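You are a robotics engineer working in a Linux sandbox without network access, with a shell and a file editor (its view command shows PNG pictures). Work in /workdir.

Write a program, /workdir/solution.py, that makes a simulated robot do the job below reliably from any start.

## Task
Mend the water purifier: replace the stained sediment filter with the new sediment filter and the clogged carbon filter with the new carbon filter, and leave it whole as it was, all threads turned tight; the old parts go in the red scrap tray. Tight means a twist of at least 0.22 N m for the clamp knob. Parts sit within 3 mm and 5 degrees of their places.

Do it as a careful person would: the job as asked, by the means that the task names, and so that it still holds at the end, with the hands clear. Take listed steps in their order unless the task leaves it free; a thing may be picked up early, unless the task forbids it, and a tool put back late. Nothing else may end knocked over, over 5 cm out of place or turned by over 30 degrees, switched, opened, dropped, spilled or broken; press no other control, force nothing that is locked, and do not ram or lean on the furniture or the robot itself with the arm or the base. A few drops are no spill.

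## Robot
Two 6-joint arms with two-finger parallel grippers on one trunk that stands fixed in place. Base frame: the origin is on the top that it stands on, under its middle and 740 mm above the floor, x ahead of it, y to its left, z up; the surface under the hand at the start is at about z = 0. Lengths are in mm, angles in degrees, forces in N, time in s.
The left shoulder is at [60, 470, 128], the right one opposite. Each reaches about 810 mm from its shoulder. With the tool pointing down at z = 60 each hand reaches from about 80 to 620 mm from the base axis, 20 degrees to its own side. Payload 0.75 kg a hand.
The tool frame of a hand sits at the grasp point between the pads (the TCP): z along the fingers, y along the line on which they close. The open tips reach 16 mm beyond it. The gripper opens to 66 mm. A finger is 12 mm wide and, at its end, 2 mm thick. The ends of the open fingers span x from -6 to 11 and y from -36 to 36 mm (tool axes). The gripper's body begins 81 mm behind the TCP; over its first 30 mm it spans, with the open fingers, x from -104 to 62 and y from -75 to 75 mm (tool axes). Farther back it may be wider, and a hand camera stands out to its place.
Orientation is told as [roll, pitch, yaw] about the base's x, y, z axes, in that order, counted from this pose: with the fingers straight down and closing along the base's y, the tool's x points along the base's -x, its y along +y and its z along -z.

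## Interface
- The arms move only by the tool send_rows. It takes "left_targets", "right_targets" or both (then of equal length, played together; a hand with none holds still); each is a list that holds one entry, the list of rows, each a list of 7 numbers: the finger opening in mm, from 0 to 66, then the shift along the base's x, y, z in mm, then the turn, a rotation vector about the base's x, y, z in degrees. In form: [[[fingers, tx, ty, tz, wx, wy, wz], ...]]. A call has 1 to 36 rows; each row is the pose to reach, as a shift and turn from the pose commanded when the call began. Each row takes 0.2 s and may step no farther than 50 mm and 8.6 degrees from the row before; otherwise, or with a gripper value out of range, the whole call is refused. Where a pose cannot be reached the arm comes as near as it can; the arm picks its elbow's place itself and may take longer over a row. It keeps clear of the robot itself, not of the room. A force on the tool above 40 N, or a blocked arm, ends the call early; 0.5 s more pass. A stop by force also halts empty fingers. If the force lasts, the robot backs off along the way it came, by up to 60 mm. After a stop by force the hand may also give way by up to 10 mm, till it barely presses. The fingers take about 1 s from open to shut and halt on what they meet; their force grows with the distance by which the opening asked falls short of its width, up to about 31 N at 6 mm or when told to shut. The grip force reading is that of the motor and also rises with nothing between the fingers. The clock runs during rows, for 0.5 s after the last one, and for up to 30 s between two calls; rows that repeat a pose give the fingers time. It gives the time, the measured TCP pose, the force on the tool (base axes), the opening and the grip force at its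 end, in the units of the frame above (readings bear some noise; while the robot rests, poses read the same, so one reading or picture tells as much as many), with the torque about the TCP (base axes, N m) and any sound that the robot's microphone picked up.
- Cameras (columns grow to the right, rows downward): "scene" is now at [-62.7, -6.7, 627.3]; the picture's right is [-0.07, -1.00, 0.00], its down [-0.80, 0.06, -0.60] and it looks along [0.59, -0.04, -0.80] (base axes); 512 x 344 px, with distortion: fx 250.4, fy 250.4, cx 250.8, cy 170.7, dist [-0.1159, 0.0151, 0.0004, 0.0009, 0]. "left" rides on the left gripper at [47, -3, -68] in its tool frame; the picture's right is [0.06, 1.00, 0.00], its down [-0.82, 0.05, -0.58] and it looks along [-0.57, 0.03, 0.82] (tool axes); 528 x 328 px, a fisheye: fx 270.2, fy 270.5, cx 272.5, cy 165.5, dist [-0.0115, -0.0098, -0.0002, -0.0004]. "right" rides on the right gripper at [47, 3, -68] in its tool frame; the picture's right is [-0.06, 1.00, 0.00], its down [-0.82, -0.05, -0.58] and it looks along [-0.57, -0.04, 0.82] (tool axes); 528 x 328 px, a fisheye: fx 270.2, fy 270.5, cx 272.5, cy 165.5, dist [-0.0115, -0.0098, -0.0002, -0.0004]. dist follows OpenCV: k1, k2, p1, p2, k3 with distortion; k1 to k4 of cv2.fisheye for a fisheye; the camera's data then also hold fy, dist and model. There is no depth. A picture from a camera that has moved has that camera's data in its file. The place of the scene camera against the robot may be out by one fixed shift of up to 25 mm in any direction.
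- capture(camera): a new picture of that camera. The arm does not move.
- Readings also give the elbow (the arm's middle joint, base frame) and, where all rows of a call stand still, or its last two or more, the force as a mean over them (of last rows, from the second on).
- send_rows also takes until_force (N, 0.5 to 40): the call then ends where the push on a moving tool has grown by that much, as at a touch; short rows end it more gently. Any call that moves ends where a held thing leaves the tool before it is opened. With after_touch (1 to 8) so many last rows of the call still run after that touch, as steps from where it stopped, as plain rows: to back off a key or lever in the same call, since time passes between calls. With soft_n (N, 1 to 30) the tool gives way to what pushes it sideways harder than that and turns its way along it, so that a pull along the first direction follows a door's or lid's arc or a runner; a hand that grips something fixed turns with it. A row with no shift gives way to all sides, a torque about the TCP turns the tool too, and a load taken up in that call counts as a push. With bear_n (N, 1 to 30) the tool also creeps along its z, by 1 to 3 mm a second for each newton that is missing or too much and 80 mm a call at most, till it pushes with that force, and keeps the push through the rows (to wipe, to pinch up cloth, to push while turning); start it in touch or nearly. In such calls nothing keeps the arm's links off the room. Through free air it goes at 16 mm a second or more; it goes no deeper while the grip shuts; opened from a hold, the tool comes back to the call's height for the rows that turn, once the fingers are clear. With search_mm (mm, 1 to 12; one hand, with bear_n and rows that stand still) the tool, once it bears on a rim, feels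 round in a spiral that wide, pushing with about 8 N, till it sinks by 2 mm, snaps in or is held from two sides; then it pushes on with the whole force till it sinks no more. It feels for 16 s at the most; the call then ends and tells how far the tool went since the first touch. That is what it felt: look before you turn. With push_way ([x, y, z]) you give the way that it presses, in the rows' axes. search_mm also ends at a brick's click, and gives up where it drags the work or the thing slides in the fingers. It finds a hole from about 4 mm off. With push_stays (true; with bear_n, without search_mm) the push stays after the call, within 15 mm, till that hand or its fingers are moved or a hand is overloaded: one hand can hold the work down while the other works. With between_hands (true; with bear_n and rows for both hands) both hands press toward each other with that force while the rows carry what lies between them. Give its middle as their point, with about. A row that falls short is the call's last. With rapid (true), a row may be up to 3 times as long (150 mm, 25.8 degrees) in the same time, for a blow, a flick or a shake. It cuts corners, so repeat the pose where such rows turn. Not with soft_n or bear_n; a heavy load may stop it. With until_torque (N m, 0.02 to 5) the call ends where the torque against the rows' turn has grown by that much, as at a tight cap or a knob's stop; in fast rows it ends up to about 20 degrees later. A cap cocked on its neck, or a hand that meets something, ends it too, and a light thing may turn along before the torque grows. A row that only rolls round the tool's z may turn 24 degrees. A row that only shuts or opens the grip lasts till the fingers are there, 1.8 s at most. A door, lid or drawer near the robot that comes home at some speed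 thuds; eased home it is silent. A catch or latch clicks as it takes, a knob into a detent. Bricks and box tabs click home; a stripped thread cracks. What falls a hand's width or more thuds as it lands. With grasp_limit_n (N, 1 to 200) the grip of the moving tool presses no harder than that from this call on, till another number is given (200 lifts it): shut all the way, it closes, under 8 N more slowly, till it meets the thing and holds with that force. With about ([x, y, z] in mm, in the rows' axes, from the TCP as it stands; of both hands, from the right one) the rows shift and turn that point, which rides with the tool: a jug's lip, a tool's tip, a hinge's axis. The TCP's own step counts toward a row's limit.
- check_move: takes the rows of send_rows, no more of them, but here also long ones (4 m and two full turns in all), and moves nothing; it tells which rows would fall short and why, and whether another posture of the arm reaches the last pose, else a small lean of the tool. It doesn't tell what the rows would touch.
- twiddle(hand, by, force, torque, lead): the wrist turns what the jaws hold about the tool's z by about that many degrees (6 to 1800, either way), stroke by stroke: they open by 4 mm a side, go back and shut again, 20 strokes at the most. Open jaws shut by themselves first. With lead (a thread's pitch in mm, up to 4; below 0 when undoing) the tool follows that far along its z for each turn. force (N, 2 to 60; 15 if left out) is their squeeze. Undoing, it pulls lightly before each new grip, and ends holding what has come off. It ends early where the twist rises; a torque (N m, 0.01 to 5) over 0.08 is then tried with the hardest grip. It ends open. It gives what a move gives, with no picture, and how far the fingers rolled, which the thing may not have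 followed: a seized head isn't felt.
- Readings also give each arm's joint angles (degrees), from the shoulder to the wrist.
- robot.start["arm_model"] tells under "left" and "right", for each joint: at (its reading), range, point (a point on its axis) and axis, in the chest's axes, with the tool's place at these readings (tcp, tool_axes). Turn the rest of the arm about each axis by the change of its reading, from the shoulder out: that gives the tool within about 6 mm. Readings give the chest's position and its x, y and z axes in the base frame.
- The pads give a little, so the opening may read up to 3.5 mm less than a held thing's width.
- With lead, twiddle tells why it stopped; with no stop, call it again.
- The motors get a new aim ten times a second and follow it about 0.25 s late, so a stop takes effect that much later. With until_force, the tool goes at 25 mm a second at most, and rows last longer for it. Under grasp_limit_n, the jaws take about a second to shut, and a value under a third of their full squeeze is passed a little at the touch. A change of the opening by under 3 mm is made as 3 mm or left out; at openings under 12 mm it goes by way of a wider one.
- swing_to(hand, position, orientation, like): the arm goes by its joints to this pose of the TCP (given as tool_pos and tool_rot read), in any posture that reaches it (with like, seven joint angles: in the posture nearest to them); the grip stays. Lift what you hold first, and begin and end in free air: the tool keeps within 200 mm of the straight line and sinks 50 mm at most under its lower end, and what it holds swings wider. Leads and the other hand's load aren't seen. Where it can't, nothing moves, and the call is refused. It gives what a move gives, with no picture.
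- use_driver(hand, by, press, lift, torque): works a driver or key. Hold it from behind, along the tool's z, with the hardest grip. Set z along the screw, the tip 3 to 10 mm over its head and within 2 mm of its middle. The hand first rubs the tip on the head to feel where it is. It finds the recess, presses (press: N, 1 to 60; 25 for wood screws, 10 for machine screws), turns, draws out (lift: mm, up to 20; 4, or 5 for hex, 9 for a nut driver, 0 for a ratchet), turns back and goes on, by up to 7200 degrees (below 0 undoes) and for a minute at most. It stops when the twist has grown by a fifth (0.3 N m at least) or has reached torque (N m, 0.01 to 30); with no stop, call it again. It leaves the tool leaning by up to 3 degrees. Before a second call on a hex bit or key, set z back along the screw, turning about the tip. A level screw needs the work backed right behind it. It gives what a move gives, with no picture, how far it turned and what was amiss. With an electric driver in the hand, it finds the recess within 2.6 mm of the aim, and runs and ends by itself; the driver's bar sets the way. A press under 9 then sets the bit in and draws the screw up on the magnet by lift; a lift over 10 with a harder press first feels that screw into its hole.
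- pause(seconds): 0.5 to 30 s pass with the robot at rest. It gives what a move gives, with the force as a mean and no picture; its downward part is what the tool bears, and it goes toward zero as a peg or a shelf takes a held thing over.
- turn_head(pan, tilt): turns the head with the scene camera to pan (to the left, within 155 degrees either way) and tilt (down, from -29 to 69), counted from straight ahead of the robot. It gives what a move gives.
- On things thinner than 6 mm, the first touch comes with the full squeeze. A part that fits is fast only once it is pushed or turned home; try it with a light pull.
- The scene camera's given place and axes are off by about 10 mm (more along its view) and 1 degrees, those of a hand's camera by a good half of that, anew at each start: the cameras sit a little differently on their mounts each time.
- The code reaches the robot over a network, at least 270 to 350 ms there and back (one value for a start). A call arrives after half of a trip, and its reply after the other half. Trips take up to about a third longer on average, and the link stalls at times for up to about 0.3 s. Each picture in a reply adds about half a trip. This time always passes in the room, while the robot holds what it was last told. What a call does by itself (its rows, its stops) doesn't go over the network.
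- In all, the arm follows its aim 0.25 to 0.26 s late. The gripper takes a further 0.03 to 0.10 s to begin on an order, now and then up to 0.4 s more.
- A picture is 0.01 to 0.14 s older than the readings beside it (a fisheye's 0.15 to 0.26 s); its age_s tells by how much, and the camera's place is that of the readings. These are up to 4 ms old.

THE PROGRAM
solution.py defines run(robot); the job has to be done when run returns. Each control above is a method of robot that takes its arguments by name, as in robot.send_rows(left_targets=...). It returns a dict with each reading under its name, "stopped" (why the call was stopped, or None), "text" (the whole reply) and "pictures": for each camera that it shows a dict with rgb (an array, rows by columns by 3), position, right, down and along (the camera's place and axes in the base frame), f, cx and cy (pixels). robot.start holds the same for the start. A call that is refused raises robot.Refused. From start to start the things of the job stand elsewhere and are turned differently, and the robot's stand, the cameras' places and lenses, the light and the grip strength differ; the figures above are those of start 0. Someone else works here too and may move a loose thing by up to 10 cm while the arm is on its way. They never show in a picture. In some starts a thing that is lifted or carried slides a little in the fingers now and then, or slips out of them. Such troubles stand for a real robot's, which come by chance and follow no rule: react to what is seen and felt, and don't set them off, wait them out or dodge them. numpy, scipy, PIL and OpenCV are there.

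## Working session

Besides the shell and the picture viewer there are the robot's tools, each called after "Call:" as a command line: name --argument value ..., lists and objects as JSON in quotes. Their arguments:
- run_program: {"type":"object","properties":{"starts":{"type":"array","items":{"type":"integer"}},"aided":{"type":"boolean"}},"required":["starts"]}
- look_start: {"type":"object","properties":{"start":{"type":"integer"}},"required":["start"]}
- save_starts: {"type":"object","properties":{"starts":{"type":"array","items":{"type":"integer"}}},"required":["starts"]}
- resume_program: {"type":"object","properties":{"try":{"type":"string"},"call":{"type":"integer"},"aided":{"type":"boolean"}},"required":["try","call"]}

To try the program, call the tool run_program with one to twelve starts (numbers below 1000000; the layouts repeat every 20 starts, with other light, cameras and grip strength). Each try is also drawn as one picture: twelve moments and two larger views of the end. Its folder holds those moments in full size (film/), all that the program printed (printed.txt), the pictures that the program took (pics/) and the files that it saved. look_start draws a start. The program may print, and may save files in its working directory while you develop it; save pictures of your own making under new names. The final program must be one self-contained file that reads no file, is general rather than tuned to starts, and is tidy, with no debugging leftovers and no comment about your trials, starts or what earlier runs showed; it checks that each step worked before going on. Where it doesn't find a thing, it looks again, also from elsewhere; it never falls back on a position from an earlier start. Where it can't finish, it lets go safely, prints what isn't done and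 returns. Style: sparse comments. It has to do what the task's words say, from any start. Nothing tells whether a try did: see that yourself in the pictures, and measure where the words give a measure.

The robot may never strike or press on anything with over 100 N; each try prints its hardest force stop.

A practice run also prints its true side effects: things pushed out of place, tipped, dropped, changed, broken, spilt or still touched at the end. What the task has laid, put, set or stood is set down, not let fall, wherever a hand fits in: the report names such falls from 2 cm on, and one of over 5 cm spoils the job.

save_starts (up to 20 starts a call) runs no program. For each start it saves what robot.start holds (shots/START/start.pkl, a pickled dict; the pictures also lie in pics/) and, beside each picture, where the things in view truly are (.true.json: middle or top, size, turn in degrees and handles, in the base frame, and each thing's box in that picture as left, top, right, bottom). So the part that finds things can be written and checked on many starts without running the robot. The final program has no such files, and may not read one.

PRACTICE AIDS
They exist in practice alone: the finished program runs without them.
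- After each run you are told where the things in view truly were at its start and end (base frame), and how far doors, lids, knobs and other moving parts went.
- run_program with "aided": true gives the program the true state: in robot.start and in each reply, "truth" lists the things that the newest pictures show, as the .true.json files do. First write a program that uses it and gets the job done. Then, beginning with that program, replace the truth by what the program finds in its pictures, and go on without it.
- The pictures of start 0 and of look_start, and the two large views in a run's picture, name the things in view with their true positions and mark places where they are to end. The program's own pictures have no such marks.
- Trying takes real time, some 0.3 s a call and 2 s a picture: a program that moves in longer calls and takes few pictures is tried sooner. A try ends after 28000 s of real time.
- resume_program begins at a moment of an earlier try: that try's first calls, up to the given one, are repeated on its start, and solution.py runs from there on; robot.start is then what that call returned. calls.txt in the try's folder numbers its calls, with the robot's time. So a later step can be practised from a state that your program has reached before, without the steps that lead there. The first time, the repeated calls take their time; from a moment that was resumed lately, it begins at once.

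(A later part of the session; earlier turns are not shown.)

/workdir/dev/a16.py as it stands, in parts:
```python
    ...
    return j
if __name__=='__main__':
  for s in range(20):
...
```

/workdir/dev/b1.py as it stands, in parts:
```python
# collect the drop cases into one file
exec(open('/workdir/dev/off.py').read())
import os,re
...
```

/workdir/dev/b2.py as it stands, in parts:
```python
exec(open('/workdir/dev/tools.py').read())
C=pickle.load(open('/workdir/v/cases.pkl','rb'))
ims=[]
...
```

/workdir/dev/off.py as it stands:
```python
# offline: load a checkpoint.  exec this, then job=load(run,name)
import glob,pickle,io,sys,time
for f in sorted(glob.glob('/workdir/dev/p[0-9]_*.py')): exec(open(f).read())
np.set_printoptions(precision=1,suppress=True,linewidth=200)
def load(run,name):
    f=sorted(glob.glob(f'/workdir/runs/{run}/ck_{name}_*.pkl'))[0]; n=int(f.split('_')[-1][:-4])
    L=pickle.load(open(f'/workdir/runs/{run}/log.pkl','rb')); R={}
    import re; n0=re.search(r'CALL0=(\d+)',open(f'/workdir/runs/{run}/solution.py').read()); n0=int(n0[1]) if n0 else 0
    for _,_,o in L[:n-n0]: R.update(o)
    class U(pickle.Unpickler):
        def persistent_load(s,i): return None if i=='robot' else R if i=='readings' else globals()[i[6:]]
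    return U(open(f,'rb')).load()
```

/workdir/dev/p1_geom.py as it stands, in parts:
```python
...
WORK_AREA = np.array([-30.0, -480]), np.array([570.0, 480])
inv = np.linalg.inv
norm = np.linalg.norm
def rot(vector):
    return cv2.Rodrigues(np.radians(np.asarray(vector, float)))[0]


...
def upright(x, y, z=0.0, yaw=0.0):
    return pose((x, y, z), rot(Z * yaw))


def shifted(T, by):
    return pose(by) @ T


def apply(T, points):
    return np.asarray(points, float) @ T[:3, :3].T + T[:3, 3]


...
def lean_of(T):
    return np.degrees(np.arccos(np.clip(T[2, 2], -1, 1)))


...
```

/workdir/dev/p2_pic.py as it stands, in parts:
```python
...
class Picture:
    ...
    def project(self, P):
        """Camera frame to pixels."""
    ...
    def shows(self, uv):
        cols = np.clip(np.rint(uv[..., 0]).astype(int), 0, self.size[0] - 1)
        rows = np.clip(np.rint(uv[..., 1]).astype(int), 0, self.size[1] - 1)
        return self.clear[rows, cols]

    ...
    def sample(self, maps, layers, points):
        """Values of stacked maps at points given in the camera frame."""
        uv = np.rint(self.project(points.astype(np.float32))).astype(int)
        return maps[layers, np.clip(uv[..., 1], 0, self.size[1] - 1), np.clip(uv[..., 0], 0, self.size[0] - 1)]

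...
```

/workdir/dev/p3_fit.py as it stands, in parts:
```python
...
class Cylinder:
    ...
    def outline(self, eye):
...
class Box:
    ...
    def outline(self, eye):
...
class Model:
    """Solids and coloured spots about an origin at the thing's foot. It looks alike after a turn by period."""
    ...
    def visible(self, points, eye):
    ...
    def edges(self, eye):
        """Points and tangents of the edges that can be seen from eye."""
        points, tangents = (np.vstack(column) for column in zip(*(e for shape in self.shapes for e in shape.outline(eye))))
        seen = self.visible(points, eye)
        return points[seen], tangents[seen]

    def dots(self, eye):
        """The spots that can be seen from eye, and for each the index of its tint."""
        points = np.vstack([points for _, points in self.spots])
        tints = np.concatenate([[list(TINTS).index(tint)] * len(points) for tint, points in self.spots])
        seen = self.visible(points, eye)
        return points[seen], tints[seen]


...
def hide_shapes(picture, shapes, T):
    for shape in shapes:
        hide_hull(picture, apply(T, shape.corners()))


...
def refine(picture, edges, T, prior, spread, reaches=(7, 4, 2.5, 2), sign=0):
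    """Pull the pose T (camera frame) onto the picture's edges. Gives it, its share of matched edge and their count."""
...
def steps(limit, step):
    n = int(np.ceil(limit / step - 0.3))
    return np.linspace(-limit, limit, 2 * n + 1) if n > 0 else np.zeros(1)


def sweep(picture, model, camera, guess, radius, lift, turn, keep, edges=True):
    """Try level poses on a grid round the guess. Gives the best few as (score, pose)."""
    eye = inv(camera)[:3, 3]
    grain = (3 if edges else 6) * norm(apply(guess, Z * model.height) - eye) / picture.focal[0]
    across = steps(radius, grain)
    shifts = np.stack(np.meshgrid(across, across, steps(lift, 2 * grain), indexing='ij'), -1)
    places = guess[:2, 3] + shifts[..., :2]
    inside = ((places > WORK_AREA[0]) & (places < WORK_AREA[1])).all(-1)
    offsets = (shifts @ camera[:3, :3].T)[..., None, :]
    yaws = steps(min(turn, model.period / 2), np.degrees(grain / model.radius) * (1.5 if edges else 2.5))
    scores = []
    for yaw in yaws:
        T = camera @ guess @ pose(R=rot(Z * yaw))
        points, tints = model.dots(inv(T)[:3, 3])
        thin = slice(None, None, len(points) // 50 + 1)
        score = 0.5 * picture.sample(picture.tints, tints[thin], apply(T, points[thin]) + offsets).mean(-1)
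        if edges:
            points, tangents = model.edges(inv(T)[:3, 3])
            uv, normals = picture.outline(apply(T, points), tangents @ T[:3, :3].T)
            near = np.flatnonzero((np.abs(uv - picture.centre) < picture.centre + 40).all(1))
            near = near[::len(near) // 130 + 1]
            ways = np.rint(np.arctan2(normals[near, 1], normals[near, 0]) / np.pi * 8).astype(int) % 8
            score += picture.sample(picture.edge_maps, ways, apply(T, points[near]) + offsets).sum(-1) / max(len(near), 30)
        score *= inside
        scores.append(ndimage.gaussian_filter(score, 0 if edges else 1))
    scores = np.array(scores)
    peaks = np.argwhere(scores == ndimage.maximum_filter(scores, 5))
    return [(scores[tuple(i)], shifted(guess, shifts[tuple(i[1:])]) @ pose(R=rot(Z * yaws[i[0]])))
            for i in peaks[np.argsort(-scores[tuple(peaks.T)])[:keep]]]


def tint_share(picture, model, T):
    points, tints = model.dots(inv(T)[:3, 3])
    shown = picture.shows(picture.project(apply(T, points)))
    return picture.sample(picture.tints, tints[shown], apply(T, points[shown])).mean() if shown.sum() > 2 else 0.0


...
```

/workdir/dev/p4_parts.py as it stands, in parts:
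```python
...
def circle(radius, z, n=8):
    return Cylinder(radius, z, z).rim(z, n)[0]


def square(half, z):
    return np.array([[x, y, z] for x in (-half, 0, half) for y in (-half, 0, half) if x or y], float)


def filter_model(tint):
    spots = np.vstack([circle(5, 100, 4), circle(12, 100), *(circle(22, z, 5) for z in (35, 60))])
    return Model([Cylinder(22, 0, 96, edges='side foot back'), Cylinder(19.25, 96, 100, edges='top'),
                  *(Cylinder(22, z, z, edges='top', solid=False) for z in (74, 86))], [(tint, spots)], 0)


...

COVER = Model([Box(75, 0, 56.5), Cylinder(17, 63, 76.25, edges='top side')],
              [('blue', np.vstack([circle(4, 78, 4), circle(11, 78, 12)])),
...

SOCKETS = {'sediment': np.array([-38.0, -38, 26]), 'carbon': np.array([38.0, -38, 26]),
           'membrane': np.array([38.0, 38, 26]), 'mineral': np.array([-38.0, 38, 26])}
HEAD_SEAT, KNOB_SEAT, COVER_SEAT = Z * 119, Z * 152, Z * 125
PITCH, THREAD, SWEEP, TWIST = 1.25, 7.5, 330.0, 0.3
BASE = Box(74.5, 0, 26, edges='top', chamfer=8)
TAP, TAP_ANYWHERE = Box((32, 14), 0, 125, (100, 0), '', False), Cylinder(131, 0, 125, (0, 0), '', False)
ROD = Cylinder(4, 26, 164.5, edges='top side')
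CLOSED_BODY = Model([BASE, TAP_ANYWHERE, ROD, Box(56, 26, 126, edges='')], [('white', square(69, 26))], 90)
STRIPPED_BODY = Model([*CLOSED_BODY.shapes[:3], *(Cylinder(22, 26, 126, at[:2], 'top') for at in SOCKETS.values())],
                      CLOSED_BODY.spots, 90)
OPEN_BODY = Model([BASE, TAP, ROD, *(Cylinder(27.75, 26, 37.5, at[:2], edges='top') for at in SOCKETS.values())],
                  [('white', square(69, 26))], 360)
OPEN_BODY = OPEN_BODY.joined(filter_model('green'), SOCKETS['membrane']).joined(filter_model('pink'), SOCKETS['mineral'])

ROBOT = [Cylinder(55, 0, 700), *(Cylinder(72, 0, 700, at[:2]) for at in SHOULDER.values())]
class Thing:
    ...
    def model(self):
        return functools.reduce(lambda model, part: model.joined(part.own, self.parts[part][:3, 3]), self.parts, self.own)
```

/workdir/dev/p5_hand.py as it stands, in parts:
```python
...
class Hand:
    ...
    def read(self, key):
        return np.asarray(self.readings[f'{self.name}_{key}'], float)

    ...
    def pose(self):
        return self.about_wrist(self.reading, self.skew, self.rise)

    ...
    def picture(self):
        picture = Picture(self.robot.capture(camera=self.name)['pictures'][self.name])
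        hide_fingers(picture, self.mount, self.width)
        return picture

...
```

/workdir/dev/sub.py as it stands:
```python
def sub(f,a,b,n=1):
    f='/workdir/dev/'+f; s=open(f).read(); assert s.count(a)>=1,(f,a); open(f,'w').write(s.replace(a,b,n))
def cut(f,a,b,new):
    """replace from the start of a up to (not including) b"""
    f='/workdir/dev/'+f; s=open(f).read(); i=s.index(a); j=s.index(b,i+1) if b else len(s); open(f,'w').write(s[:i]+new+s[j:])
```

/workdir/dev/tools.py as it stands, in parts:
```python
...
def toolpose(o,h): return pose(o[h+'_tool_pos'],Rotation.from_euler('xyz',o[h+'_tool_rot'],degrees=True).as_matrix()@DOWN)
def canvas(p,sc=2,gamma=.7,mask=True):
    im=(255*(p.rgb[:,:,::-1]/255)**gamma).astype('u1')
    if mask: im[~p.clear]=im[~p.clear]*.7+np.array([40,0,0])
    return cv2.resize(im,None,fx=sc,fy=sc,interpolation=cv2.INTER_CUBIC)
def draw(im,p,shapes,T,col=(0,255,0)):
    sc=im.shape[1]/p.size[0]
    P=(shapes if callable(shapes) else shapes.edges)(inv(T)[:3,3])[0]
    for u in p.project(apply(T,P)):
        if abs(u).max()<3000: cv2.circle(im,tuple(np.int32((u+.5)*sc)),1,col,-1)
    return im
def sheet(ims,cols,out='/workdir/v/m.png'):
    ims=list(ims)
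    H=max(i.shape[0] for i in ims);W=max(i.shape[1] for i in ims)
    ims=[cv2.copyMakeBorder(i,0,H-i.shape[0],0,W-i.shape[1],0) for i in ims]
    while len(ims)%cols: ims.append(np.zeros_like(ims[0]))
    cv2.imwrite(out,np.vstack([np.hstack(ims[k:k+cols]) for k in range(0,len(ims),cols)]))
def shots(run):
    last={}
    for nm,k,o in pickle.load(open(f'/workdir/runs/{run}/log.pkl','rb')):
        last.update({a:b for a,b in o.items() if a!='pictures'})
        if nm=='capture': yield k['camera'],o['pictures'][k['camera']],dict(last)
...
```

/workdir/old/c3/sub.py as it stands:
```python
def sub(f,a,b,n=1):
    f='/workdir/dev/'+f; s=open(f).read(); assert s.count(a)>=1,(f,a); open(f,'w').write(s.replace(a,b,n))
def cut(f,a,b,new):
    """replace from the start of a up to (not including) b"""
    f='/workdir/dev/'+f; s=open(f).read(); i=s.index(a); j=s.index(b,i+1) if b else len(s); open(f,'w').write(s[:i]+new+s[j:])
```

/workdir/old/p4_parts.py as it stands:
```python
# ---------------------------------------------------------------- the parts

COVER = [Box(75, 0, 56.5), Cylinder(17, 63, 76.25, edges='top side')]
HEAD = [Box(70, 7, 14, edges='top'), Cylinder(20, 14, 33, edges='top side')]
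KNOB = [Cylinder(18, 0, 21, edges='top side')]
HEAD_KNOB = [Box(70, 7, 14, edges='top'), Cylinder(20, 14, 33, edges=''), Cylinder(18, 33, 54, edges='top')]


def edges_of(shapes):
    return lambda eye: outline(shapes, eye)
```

View /workdir/v/m.png

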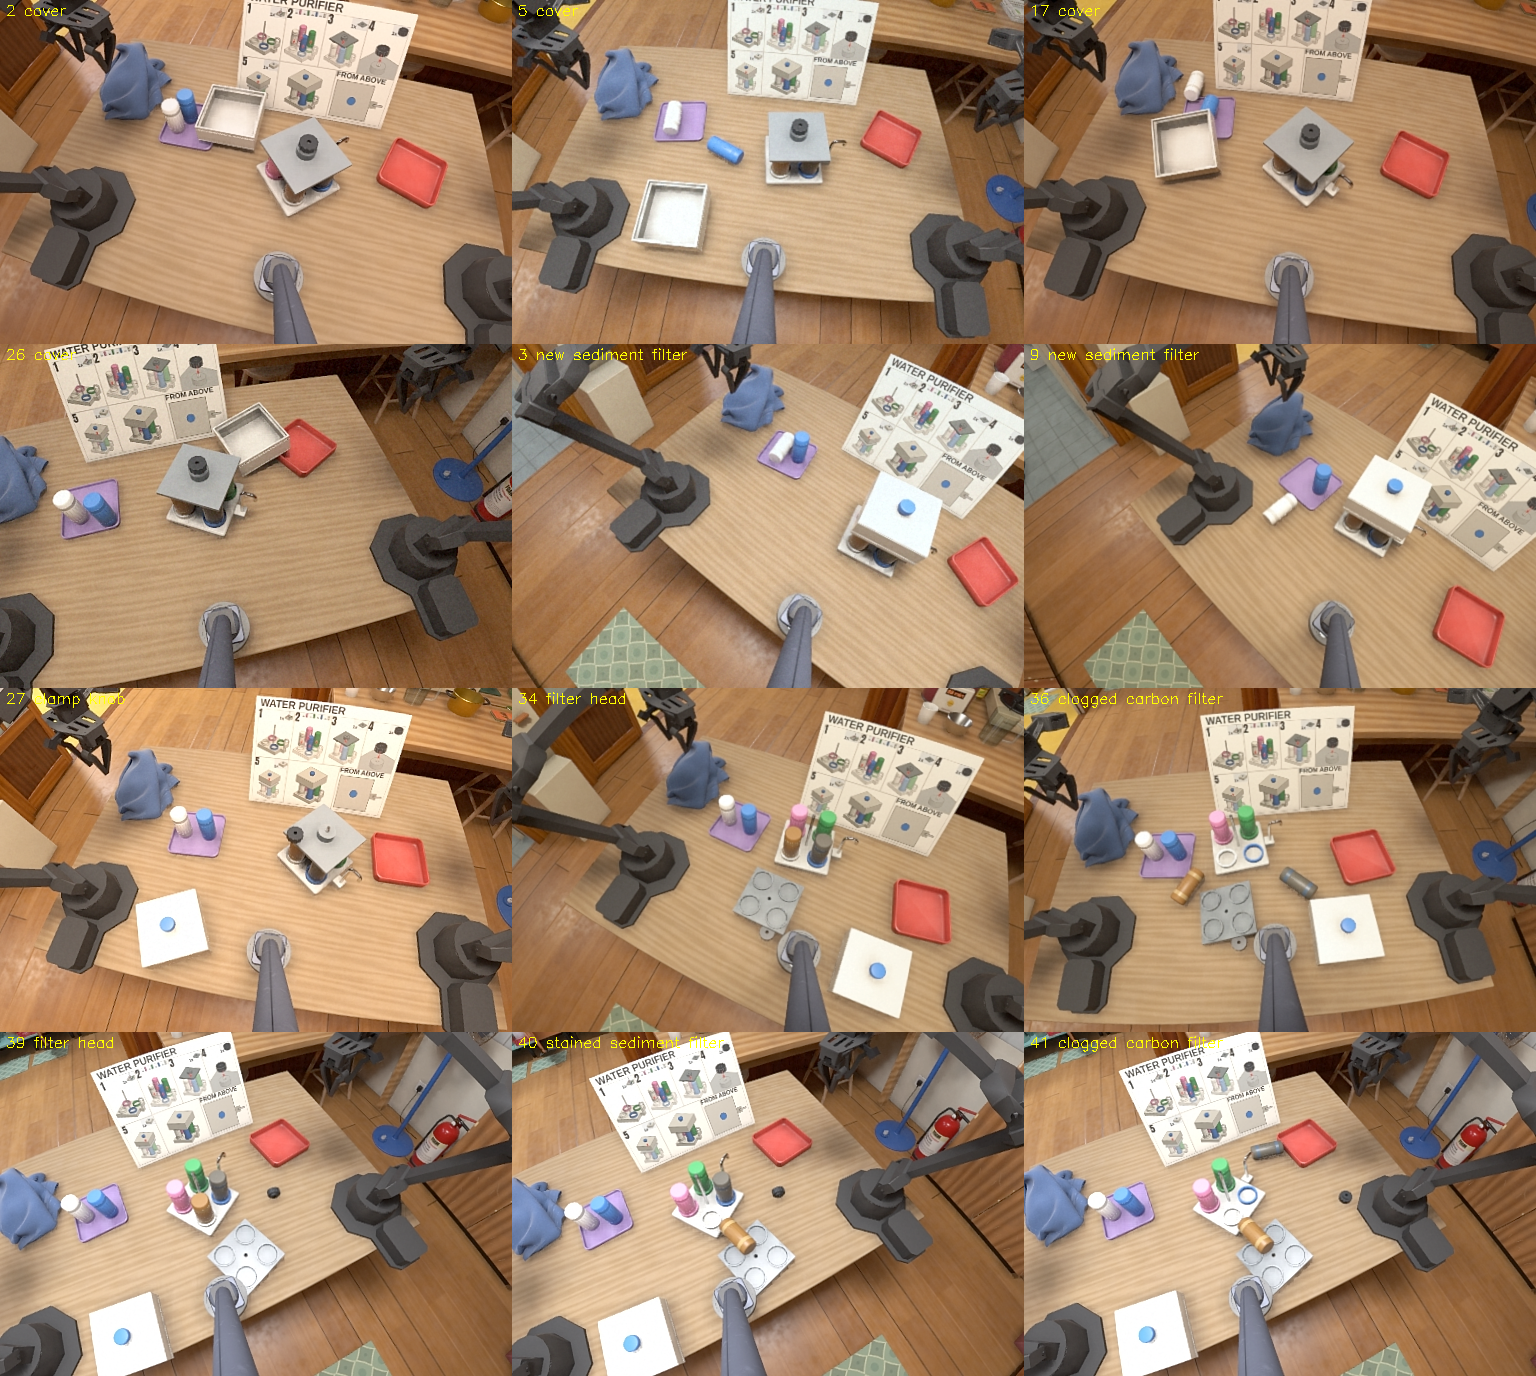

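```bash
cd /workdir && python3 - <<'E'
exec(open('dev/sub.py').read())
cut('p3_fit.py','def sweep(','def tint_share','''def sweep(picture, model, camera, guess, radius, lift, turn, keep, edges=True):
    """Try the guess shifted on a grid and turned about the vertical. Gives the best few as (score, pose)."""
    middle, level = apply(guess, Z * model.height / 2), abs(guess[2, 2]) > 0.999
    grain = (3 if edges else 6) * norm(apply(camera @ guess, Z * model.height)) / picture.focal[0]
    across = steps(radius, grain)
    shifts = np.stack(np.meshgrid(across, across, steps(lift, 2 * grain), indexing='ij'), -1)
    places = middle[:2] + shifts[..., :2]
    inside = ((places > WORK_AREA[0]) & (places < WORK_AREA[1])).all(-1)
    offsets = (shifts @ camera[:3, :3].T)[..., None, :]
    period, lever = (model.period, model.radius) if level else (360, max(model.radius, model.height / 2))
    poses = [upright(*middle, yaw) @ shifted(guess, -middle)
             for yaw in steps(min(turn, period / 2), np.degrees(grain / lever) * (1.5 if edges else 2.5))]
    scores = []
    for T in camera @ poses:
        points, tints = model.dots(inv(T)[:3, 3])
        thin = slice(None, None, len(points) // 50 + 1)
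        score = 0.5 * picture.sample(picture.tints, tints[thin], apply(T, points[thin]) + offsets).mean(-1)
        if edges:
            points, tangents = model.edges(inv(T)[:3, 3])
            uv, normals = picture.outline(apply(T, points), tangents @ T[:3, :3].T)
            near = np.flatnonzero((np.abs(uv - picture.centre) < picture.centre + 40).all(1))
            near = near[::len(near) // 130 + 1]
            ways = np.rint(np.arctan2(normals[near, 1], normals[near, 0]) / np.pi * 8).astype(int) % 8
            score += picture.sample(picture.edge_maps, ways, apply(T, points[near]) + offsets).sum(-1) / max(len(near), 30)
        score *= inside
        scores.append(ndimage.gaussian_filter(score, 0 if edges else 1))
    scores = np.array(scores)
    peaks = np.argwhere(scores == ndimage.maximum_filter(scores, 5))
    return [(scores[tuple(i)], shifted(poses[i[0]], shifts[tuple(i[1:])]))
            for i in peaks[np.argsort(-scores[tuple(peaks.T)])[:keep]]]


''')
sub('p4_parts.py','''    spots = np.vstack([circle(5, 100, 4), circle(12, 100), *(circle(22, z, 5) for z in (35, 60))])''','''    spots = np.vstack([circle(5, 100, 4), circle(12, 100), *(circle(22, z, 5) for z in (35, 60))])''')
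E
cat > dev/b3.py <<'E'
exec(open('/workdir/dev/off.py').read())
exec('def canvas'+open('/workdir/dev/tools.py').read().split('def canvas')[1].split('def shots')[0])
C=pickle.load(open('/workdir/v/cases.pkl','rb'))
def case(i):
    c=C[i]; job=load(c['run'],c['ck']); h=job.hands[c['cam']]; h.readings=c['R']
    th=next(t for t in (job.cover,job.head,job.knob,*job.old.values(),*job.new.values()) if t.name==c['name'])
    return c,job,h,th
if __name__=='__main__':
    ims=[]
    for i in map(int,sys.argv[1:]):
        c=C[i]; p=Picture(c['hand']); u=p.project(apply(inv(p.pose),np.array(c['truth']['centre'],float))); r=int(270*(75 if 'filter' in c['name'] and 'head' not in c['name'] else 30 if 'knob' in c['name'] else 120)/norm(p.pose[:3,3]-c['truth']['centre']))
        im=cv2.getRectSubPix(canvas(p,1,.7,False),(2*r,2*r),tuple(map(float,u))); im=cv2.resize(im,(380,380),interpolation=cv2.INTER_CUBIC)
        cv2.putText(im,f"{i} t{c['truth']['tilt']}",(5,15),0,.5,(0,255,255),1); ims.append(im)
    sheet(ims,4)
E
python3 dev/b3.py 35 36 41 44 27 29 31 38 34 43 5 11
```

```text
(no output)
```

View /workdir/v/m.png

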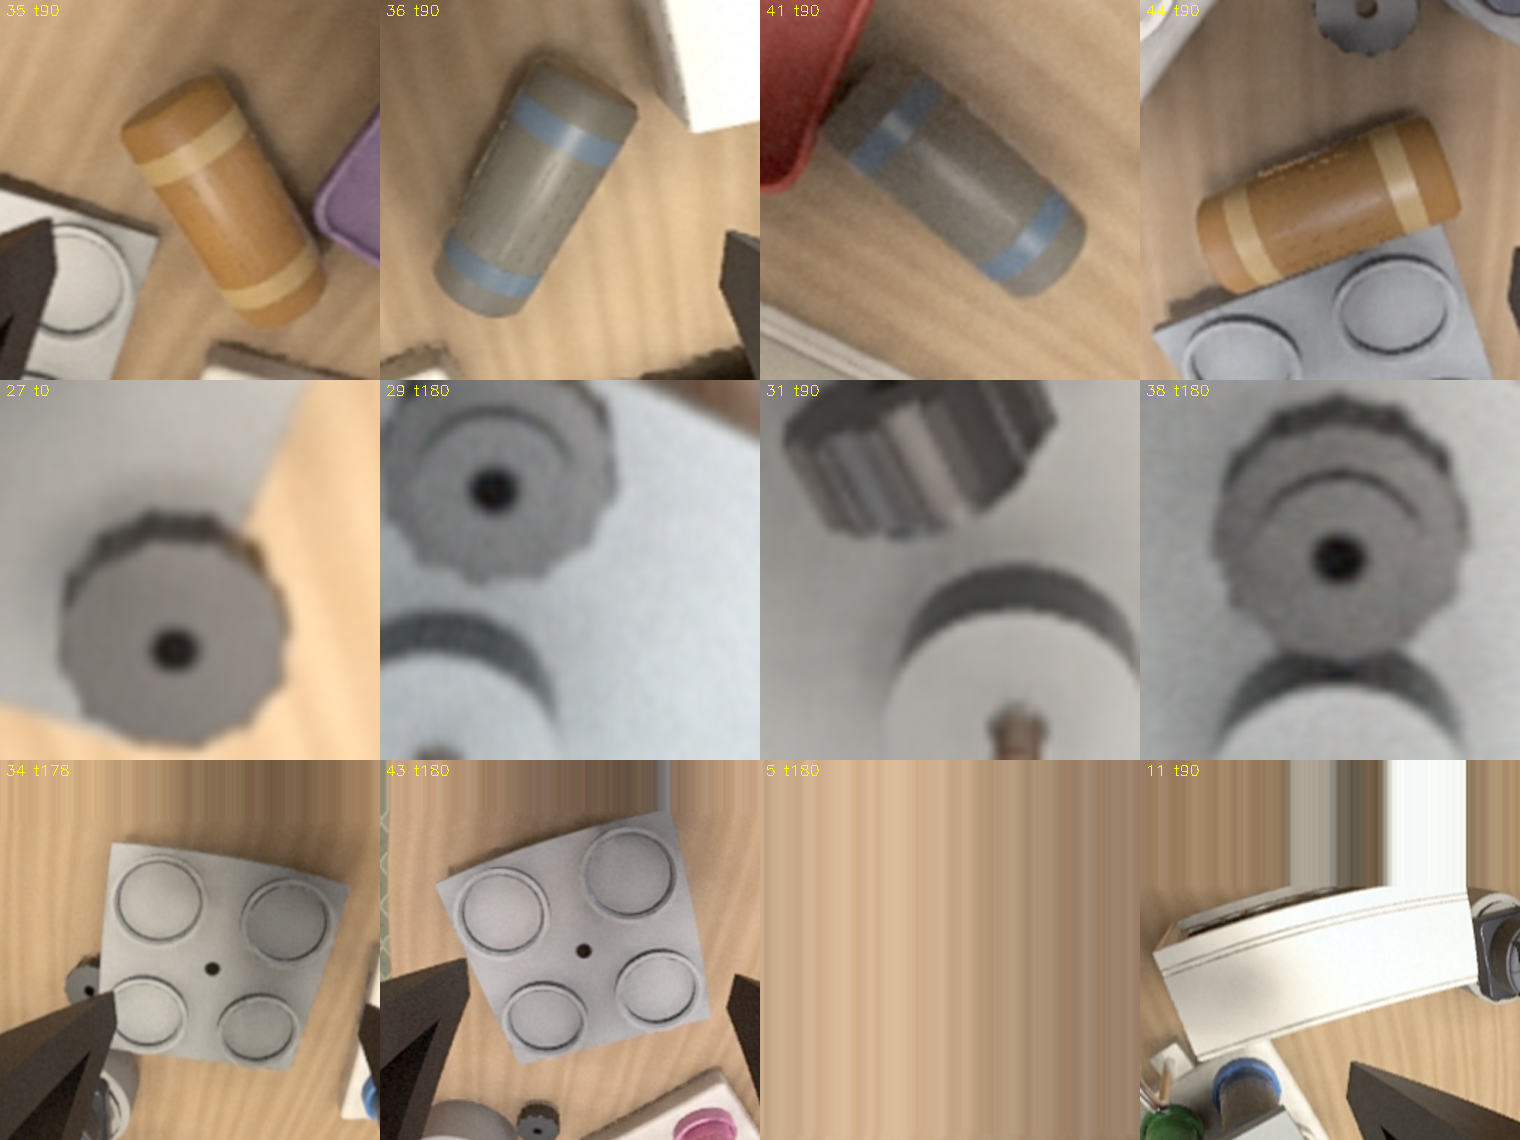

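```bash
cd /workdir && python3 - <<'E'
exec(open('dev/sub.py').read())
cut('p4_parts.py','COVER = Model','HEAD_SEAT, KNOB','''SOCKETS = {'sediment': np.array([-38.0, -38, 26]), 'carbon': np.array([38.0, -38, 26]),
           'membrane': np.array([38.0, 38, 26]), 'mineral': np.array([-38.0, 38, 26])}
COVER = Model([Box(75, 0, 56.5), Cylinder(17, 63, 76.25, edges='top side')],
              [('blue', np.vstack([circle(4, 78, 4), circle(11, 78, 12)])),
               ('white', np.vstack([square(35, 56.5), square(66, 56.5), square(75, 28), square(35, 0), square(70, 0)]))], 90)
COVER_OUTLINE = Model([Box(74.6, 0, 53.5, edges='back side foot')], [], 90)
HEAD = Model([Box(70, 7, 13, edges='top foot'), Cylinder(20.5, 13, 33), Cylinder(4.6, 33, 33, edges='top', solid=False),
              *(Cylinder(27, 0, 7, at[:2], 'foot', False) for at in SOCKETS.values())],
             [('grey', np.vstack([circle(14, 33, 4), *(square(half, z) for half in (45, 64) for z in (7, 13))]))], 90)
KNOB = Model([Cylinder(18, 4, 21, edges='top side'), Cylinder(4.2, 21, 21, edges='top', solid=False),
              Cylinder(11, 0, 4, edges='foot')],
             [('black', np.vstack([circle(7, 21, 5), circle(13, 21, 10), circle(18, 12), circle(14, 4)]))], 0)

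''')
E
cat > dev/b4.py <<'E'
src=open('/workdir/dev/b3.py').read().split("if __name__")[0]; exec(src)
LEANS={'cover':(0,90,164,180),'filter head':(0,166,180),'clamp knob':(0,90,180)}
def middle(th,T): return apply(T,Z*th.own.height/2)
def stances(th,foot):
    corners=np.vstack([s.corners() for s in th.own.shapes])
    for lean in LEANS.get(th.name,(0,90)):
        R=rot(Y*lean); yield pose(foot-R[:,2]*[1,1,0]*th.own.height/2-Z*(corners@R[2]).min(),R)
def hunt(p,th,camera,guesses,radius,lift,keep=3):
    fits=[]
    for G in guesses:
        for s,T in sweep(p,th.own,camera,G,radius,lift,180,keep):
            T,share,count=refine(p,th.own.edges,camera@T,camera@T,[15,15,15,5,5,5 if th.own.period else .01],reaches=(5,3.5,2.5,2))
            fits.append((share*min(count/30,1),tint_share(p,th.own,T),s,inv(camera)@T,count))
    return fits
def renew(job):
    job.head.own=HEAD; job.cover.own=COVER; job.knob.own=KNOB
if __name__=='__main__':
  for i in map(int,sys.argv[1:]):
    c,job,h,th=case(i); renew(job); t0=time.time()
    p=Picture(c['scene']); p.pose=shifted(p.pose,job.scene_shift); cam=inv(p.pose)
    seat=job.purifier.pose@job.seats[th]
    fits=hunt(p,th,cam,stances(th,seat[:3,3]),90,18)
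    for o in job.standing: hide_shapes(p,[s for s in o.model.shapes if s.solid],cam@o.pose)
    fits+=hunt(p,th,cam,stances(th,th.pose[:3,3]*[1,1,0]),320,0)
    tc=np.array(c['truth']['centre'])
    fits.sort(key=lambda f:-(f[0]+.5*f[1]+f[2]))
    print(i,th.name,'tilt',c['truth']['tilt'],'%.0fs'%(time.time()-t0),' | '.join('%s%.2f %.2f %.2f d%.0f l%.0f'%('*' if norm(middle(th,f[3])-tc)<35 else '',f[0],f[1],f[2],norm(middle(th,f[3])-tc),lean_of(f[3])) for f in fits[:4]),flush=True)
E
(python3 dev/b4.py $(seq 0 2 49) > v/o1.txt &  python3 dev/b4.py $(seq 1 2 49) > v/o2.txt; wait); sort -n v/o1.txt v/o2.txt | sed 's/ filter//'
```

```text
0 new sediment tilt 0 3s *0.85 1.00 1.05 d18 l0 | 0.62 1.00 0.94 d72 l94 | 0.66 0.92 0.84 d62 l80 | 0.60 0.96 0.73 d311 l4
1 new carbon tilt 0 3s *0.93 0.78 0.95 d17 l2 | 0.64 1.00 0.98 d48 l87 | 0.56 0.83 0.82 d68 l91 | 0.51 0.75 0.84 d291 l2
2 cover tilt 180 27s *0.86 0.78 1.05 d13 l176 | *0.79 0.81 1.01 d8 l169 | *0.83 0.81 0.97 d4 l170 | *0.67 0.86 0.92 d17 l166
3 new sediment tilt 90 2s *0.76 1.00 0.89 d27 l90 | 0.70 1.00 0.95 d50 l100 | 0.63 1.00 0.81 d311 l4 | 0.68 0.76 0.85 d387 l93
4 new carbon tilt 90 2s *0.70 0.85 0.89 d16 l87 | *0.72 0.67 0.85 d18 l91 | 0.58 0.83 0.79 d398 l85 | 0.49 0.93 0.73 d401 l2
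5 cover tilt 180 15s *0.92 0.76 0.99 d13 l178 | *0.88 0.85 0.99 d25 l170 | *0.74 0.79 0.95 d5 l164 | 0.63 1.00 0.78 d496 l87
6 new sediment tilt 0 4s *0.83 0.92 0.98 d28 l1 | 0.55 1.00 0.88 d65 l92 | 0.65 0.92 0.82 d68 l89 | 0.48 1.00 0.82 d320 l95
7 new carbon tilt 0 5s *0.86 0.82 0.99 d27 l3 | 0.63 1.00 0.99 d53 l91 | 0.46 0.99 0.78 d65 l87 | 0.51 0.83 0.79 d277 l86
8 cover tilt 180 34s *0.97 0.84 1.05 d25 l179 | 0.94 1.00 0.83 d386 l176 | *0.89 0.65 0.99 d24 l161 | *0.78 0.76 1.01 d28 l165
9 new sediment tilt 90 3s *0.73 0.95 0.87 d23 l85 | *0.73 0.95 0.87 d23 l85 | *0.82 0.67 0.88 d19 l93 | 0.64 1.00 0.75 d432 l5
10 new carbon tilt 0 2s *0.88 0.78 0.93 d5 l2 | 0.70 1.00 0.97 d44 l93 | 0.77 0.81 0.78 d42 l78 | 0.42 0.83 0.83 d285 l93
11 cover tilt 90 12s 0.96 1.00 0.91 d213 l163 | 0.92 0.87 0.89 d204 l180 | 0.89 0.96 0.84 d174 l180 | 0.85 0.88 0.85 d184 l163
12 new sediment tilt 0 3s *0.87 0.90 0.97 d9 l1 | 0.56 1.00 0.92 d55 l92 | 0.62 0.72 0.77 d266 l87 | 0.53 0.79 0.80 d104 l92
13 new carbon tilt 0 3s *0.92 0.78 0.99 d7 l2 | *0.71 1.00 0.99 d34 l87 | 0.78 0.78 0.83 d41 l84 | 0.42 0.75 0.84 d251 l1
14 cover tilt 4 21s *0.93 0.88 1.02 d9 l4 | *0.93 0.88 0.98 d9 l4 | *0.94 0.79 0.95 d29 l176 | *0.94 0.78 0.90 d29 l176
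15 new sediment tilt 0 2s *0.87 0.91 0.98 d20 l1 | 0.70 1.00 0.98 d67 l97 | 0.75 0.76 0.79 d61 l82 | 0.48 0.97 0.82 d362 l83
16 new carbon tilt 90 3s *0.78 1.00 0.95 d29 l86 | *0.85 0.95 0.86 d24 l90 | *0.69 0.91 0.71 d26 l10 | 0.57 0.75 0.79 d283 l3
17 cover tilt 163 25s *0.91 0.73 1.01 d13 l162 | *0.83 0.72 0.95 d5 l174 | 0.78 0.75 0.89 d301 l179 | *0.70 0.69 0.95 d20 l165
18 new sediment tilt 0 2s *0.84 0.99 1.00 d20 l1 | 0.63 1.00 0.94 d60 l90 | 0.67 1.00 0.89 d308 l88 | 0.61 0.98 0.83 d287 l1
19 new carbon tilt 90 2s *0.78 1.00 0.92 d24 l87 | *0.86 0.75 0.87 d23 l90 | *0.86 0.75 0.87 d23 l90 | *0.71 1.00 0.81 d26 l11
20 cover tilt 165 17s *0.91 0.90 0.97 d17 l164 | 0.66 1.00 0.90 d423 l91 | *0.69 0.77 0.95 d21 l176 | *0.67 0.71 0.96 d28 l170
21 new sediment tilt 90 3s *0.85 1.00 0.92 d21 l91 | *0.77 1.00 1.00 d27 l90 | *0.60 1.00 0.81 d33 l11 | 0.63 0.83 0.86 d336 l95
22 new carbon tilt 0 3s *0.90 0.86 0.96 d3 l2 | *0.65 1.00 0.97 d33 l88 | 0.74 0.81 0.87 d41 l84 | 0.57 0.83 0.89 d41 l88
23 cover tilt 180 31s *0.97 0.82 1.03 d4 l180 | *0.97 0.82 1.00 d4 l180 | *0.86 0.80 0.97 d16 l169 | *0.77 0.94 0.98 d8 l163
24 new sediment tilt 0 3s *0.88 1.00 1.06 d9 l1 | 0.65 1.00 0.94 d54 l94 | 0.62 0.98 0.83 d246 l88 | 0.45 1.00 0.82 d344 l84
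25 new carbon tilt 0 3s *0.94 0.78 0.98 d9 l2 | 0.70 1.00 0.93 d45 l91 | 0.69 0.97 0.84 d36 l90 | 0.50 0.83 0.86 d333 l86
26 cover tilt 168 29s 0.86 0.81 0.90 d36 l169 | 0.80 1.00 0.86 d175 l180 | *0.83 0.73 0.93 d17 l165 | 0.80 0.83 0.91 d172 l163
27 clamp knob tilt 0 1s *0.93 0.90 1.12 d7 l1 | *0.80 0.92 1.09 d15 l177 | *0.76 0.93 1.07 d27 l92 | *0.66 0.98 1.03 d14 l90
28 head tilt 0 10s *0.82 1.00 1.05 d14 l1 | *0.81 1.00 0.99 d16 l1 | 0.56 1.00 0.82 d132 l167 | *0.49 1.00 0.85 d22 l179
29 clamp knob tilt 180 2s *0.88 1.00 1.15 d27 l5 | *0.86 1.00 1.15 d18 l179 | *0.82 1.00 1.15 d35 l92 | *0.77 1.00 1.05 d13 l92
30 head tilt 0 18s *0.87 1.00 1.08 d16 l2 | *0.87 1.00 1.08 d16 l2 | *0.49 1.00 0.87 d24 l179 | *0.49 1.00 0.86 d24 l179
31 clamp knob tilt 90 2s *0.89 1.00 1.08 d21 l88 | *0.89 1.00 1.06 d19 l89 | *0.73 1.00 1.08 d20 l91 | *0.69 0.97 0.98 d20 l2
32 head tilt 0 27s *0.87 1.00 1.05 d25 l2 | *0.87 1.00 1.02 d25 l2 | *0.46 1.00 0.84 d27 l179 | *0.46 1.00 0.79 d28 l179
33 clamp knob tilt 0 1s *0.92 0.97 1.13 d26 l3 | *0.83 0.97 1.15 d18 l177 | *0.80 0.95 1.08 d24 l91 | *0.78 0.90 1.01 d13 l85
34 head tilt 178 8s *0.82 1.00 0.92 d13 l168 | *0.82 1.00 0.92 d13 l168 | *0.82 1.00 0.92 d13 l178 | *0.83 1.00 0.90 d9 l176
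35 stained sediment tilt 90 3s *0.70 1.00 0.89 d9 l91 | *0.69 0.98 0.90 d4 l94 | 0.56 1.00 0.83 d58 l86 | 0.54 1.00 0.83 d53 l89
36 clogged carbon tilt 90 2s 0.70 0.91 0.93 d156 l90 | 0.70 0.91 0.93 d156 l90 | 0.66 1.00 0.90 d183 l5 | 0.68 0.86 0.89 d133 l3
37 clamp knob tilt 0 2s *0.92 1.00 1.14 d12 l1 | *0.73 1.00 1.14 d13 l92 | *0.73 1.00 1.14 d12 l178 | *0.78 1.00 1.07 d17 l89
38 clamp knob tilt 180 1s *0.87 1.00 1.14 d12 l179 | *0.86 1.00 1.11 d11 l2 | *0.78 1.00 1.13 d13 l92 | 0.77 1.00 1.08 d45 l90
39 head tilt 176 10s *0.84 0.60 0.84 d20 l175 | *0.85 0.60 0.83 d21 l172 | *0.81 0.62 0.84 d19 l164 | *0.69 0.54 0.77 d15 l5
40 stained sediment tilt 82 2s *0.89 1.00 1.02 d21 l95 | *0.89 0.96 0.96 d19 l81 | *0.90 0.96 0.94 d20 l82 | *0.81 1.00 0.98 d29 l80
41 clogged carbon tilt 90 2s 0.66 1.00 0.95 d220 l95 | 0.68 1.00 0.90 d309 l88 | 0.64 1.00 0.89 d213 l82 | 0.56 1.00 0.93 d430 l1
42 clamp knob tilt 0 2s *0.91 1.00 1.19 d29 l4 | *0.92 1.00 1.17 d5 l0 | *0.77 1.00 1.18 d26 l176 | 0.73 1.00 1.12 d40 l90
43 head tilt 180 19s *0.84 1.00 1.02 d16 l179 | *0.84 1.00 0.99 d14 l178 | *0.82 0.98 1.01 d5 l170 | *0.83 1.00 0.99 d18 l175
44 stained sediment tilt 90 5s *0.85 1.00 0.95 d2 l90 | *0.85 1.00 0.92 d3 l90 | *0.79 1.00 0.92 d9 l89 | 0.75 1.00 0.90 d36 l91
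45 clogged carbon tilt 0 4s *0.86 1.00 1.02 d28 l0 | *0.76 0.96 1.00 d11 l4 | 0.69 0.97 1.01 d51 l7 | 0.67 1.00 0.91 d228 l2
46 clamp knob tilt 0 1s *0.92 1.00 1.13 d28 l3 | *0.85 0.94 1.09 d26 l83 | *0.85 0.94 1.09 d26 l83 | *0.78 1.00 1.12 d31 l178
47 head tilt 180 17s *0.87 1.00 1.04 d16 l178 | *0.82 1.00 1.04 d16 l165 | *0.79 1.00 1.01 d14 l167 | *0.79 0.94 1.03 d10 l167
48 stained sediment tilt 90 3s *0.74 1.00 0.89 d10 l87 | *0.71 1.00 0.86 d12 l91 | 0.57 1.00 0.91 d318 l90 | 0.64 1.00 0.80 d79 l91
49 clogged carbon tilt 0 4s *0.79 0.91 1.04 d16 l3 | *0.78 0.92 1.04 d12 l4 | 0.64 1.00 0.96 d44 l83 | 0.64 1.00 0.92 d255 l3
```

```bash
cd /workdir && cat > dev/b5.py <<'E'
exec(open('/workdir/dev/b4.py').read().split("if __name__=='__main__':\n  for")[0])
ims=[]
for i in map(int,sys.argv[1:]):
    c,job,h,th=case(i); renew(job)
    p=Picture(c['scene']); p.pose=shifted(p.pose,job.scene_shift); cam=inv(p.pose)
    for o in job.standing: hide_shapes(p,[s for s in o.model.shapes if s.solid],cam@o.pose)
    tc=np.array(c['truth']['centre'])
    fits=hunt(p,th,cam,stances(th,tc*[1,1,0]),30,0); fits.sort(key=lambda f:-(f[0]+.5*f[1]+f[2]))
    print(i,' | '.join('%.2f %.2f %.2f d%.0f l%.0f n%d'%(f[0],f[1],f[2],norm(middle(th,f[3])-tc),lean_of(f[3]),f[4]) for f in fits[:3]))
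    im=draw(canvas(p,4,.8),p,th.own,cam@fits[0][3]); u=p.project(apply(cam,tc))*4
    ims.append(cv2.getRectSubPix(im,(480,480),tuple(map(float,u))))
sheet(ims,3)
E
python3 dev/b5.py 11 36 41
```

```text
11 0.85 0.69 0.92 d11 l92 n239 | 0.78 0.46 0.65 d29 l88 n205 | 0.65 0.50 0.60 d45 l170 n160
36 0.58 0.74 0.58 d33 l2 n190 | 0.47 0.83 0.65 d13 l93 n176 | 0.49 0.50 0.59 d14 l94 n171
41 0.66 0.67 0.74 d13 l88 n174 | 0.50 1.00 0.73 d25 l94 n164 | 0.71 0.22 0.73 d13 l93 n176
```

View /workdir/v/m.png

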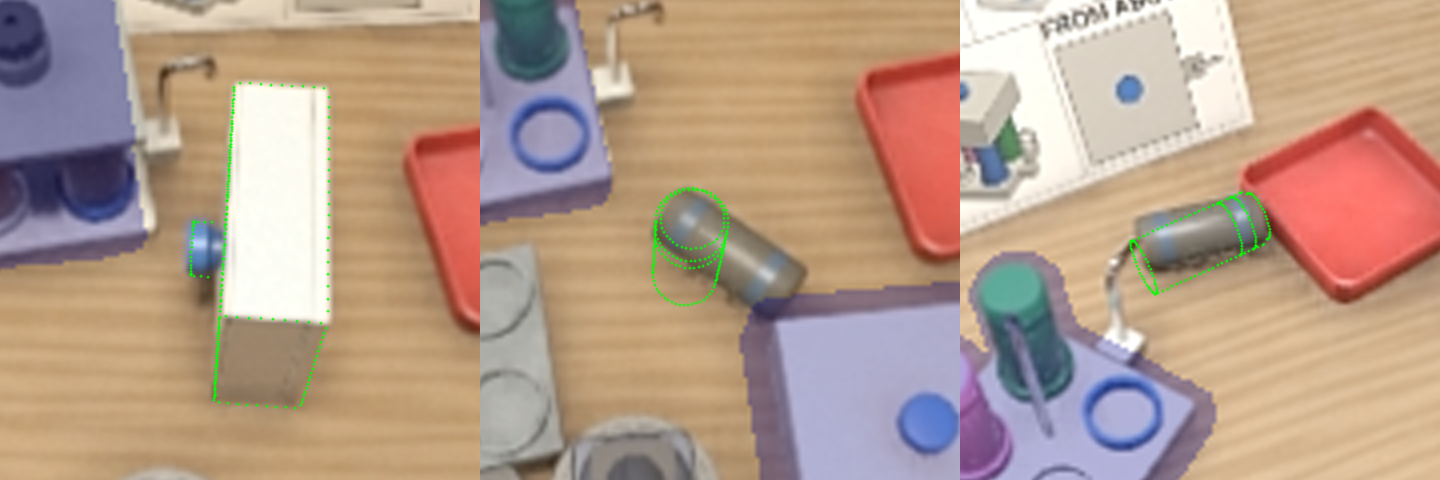

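```bash
cd /workdir && cat > dev/b6.py <<'E'
exec(open('/workdir/dev/tools.py').read())
from collections import defaultdict
S=defaultdict(list)
for run in [os.path.basename(r) for r in sorted(glob.glob('/workdir/runs/03[69]_*'))]:
    for n,fs in fits(run).items():
        for p,m,cam,g,a,(T,q,c) in fs:
            if q<.6: continue
            hsv=cv2.cvtColor(p.smooth/255,cv2.COLOR_RGB2HSV)
            for tint,pts in m.spots:
                eye=inv(T)[:3,3]; P=pts[m.visible(pts,eye)]
                if not len(P): continue
                uv=p.project(apply(T,P)); ok=p.shows(uv)
                if ok.sum()<3: continue
                uv=np.rint(uv[ok]).astype(int); v=hsv[uv[:,1],uv[:,0]]
                key=(tint,len(pts),'hand' if p.fisheye else 'scene')
                S[key].append(np.median(v,0))
for k in sorted(S):
    v=np.array(S[k]); print(k,len(v),'hue',np.percentile(v[:,0],[3,50,97]).round(),'sat',np.percentile(v[:,1],[3,50,97]),'val',np.percentile(v[:,2],[3,50,97]))
C=pickle.load(open('/workdir/v/cases.pkl','rb'))
for i in (36,41,45,49,35,44,48,27,29,31,33,37,38,42,46):
  for w in('hand',):
    c=C[i]; p=Picture(c[w]); u=np.rint(p.project(apply(inv(p.pose),np.array(c['truth']['centre'],float)))).astype(int)
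    hsv=cv2.cvtColor(p.smooth/255,cv2.COLOR_RGB2HSV); print(i,c['name'],np.median(hsv[u[1]-9:u[1]+9,u[0]-9:u[0]+9].reshape(-1,3),0))
E
python3 dev/b6.py
```

```text
('black', 15, 'hand') 315 hue [ 15.  24. 298.] sat [0.03 0.12 0.25] val [0.05 0.11 0.29]
('black', 15, 'scene') 5 hue [ 12.  19. 336.] sat [0.03 0.04 0.07] val [0.26 0.3  0.3 ]
('blue', 16, 'hand') 114 hue [212. 216. 219.] sat [0.46 0.61 0.69] val [0.31 0.71 1.  ]
('blue', 16, 'scene') 32 hue [203. 213. 216.] sat [0.44 0.55 0.61] val [0.83 0.95 0.99]
('blue', 22, 'hand') 42 hue [216. 219. 221.] sat [0.48 0.58 0.64] val [0.28 0.5  0.84]
('blue', 22, 'scene') 21 hue [209. 215. 216.] sat [0.48 0.54 0.58] val [0.77 0.93 0.99]
('brown', 22, 'hand') 105 hue [ 25.  28. 334.] sat [0.13 0.5  0.66] val [0.26 0.5  0.93]
('green', 22, 'hand') 157 hue [ 28. 123. 332.] sat [0.16 0.45 0.52] val [0.26 0.54 0.91]
('green', 22, 'scene') 5 hue [122. 126. 130.] sat [0.44 0.48 0.49] val [0.66 0.78 0.8 ]
('grey', 20, 'hand') 393 hue [ 20.  39. 208.] sat [0.02 0.05 0.12] val [0.35 0.54 0.74]
('grey', 20, 'scene') 5 hue [ 32.  32. 169.] sat [0.02 0.03 0.07] val [0.65 0.7  0.72]
('grey', 22, 'hand') 139 hue [ 26.  33. 333.] sat [0.1  0.2  0.51] val [0.21 0.44 0.87]
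('pink', 22, 'hand') 121 hue [ 28. 323. 345.] sat [0.09 0.33 0.51] val [0.35 0.87 1.  ]
('pink', 22, 'scene') 5 hue [319. 330. 336.] sat [0.22 0.28 0.34] val [0.91 0.97 1.  ]
('purple', 56, 'scene') 16 hue [274. 288. 306.] sat [0.24 0.25 0.28] val [0.52 0.63 0.74]
('red', 56, 'hand') 12 hue [4. 5. 6.] sat [0.6  0.75 0.79] val [0.4  0.51 0.62]
('red', 56, 'scene') 15 hue [4. 5. 6.] sat [0.66 0.7  0.73] val [0.45 0.69 0.87]
('white', 8, 'hand') 121 hue [ 23.  32. 151.] sat [0.03 0.13 0.2 ] val [0.5  0.87 1.  ]
('white', 8, 'scene') 42 hue [26. 31. 37.] sat [0.08 0.14 0.2 ] val [0.62 0.83 0.98]
('white', 16, 'hand') 114 hue [23. 35. 82.] sat [0.   0.09 0.19] val [0.47 0.86 1.  ]
('white', 16, 'scene') 32 hue [ 24.  56. 155.] sat [0.   0.03 0.1 ] val [0.89 1.   1.  ]
('white', 22, 'hand') 68 hue [ 21.  30. 291.] sat [0.   0.11 0.23] val [0.4  0.79 1.  ]
('white', 22, 'scene') 21 hue [ 20.  59. 246.] sat [0.   0.01 0.06] val [0.92 0.99 1.  ]
36 clogged carbon filter [37.9   0.24  0.45]
41 clogged carbon filter [34.25  0.18  0.34]
45 clogged carbon filter [26.51  0.33  0.17]
49 clogged carbon filter [28.8   0.33  0.27]
35 stained sediment filter [29.2   0.6   0.64]
44 stained sediment filter [27.96  0.66  0.37]
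48 stained sediment filter [30.15  0.67  0.51]
27 clamp knob [29.27  0.13  0.41]
29 clamp knob [196.08   0.04   0.61]
31 clamp knob [36.3   0.06  0.37]
33 clamp knob [34.46  0.16  0.3 ]
37 clamp knob [38.26  0.09  0.56]
38 clamp knob [30.69  0.05  0.32]
42 clamp knob [10.65  0.1   0.35]
46 clamp knob [319.29   0.01   0.26]
```

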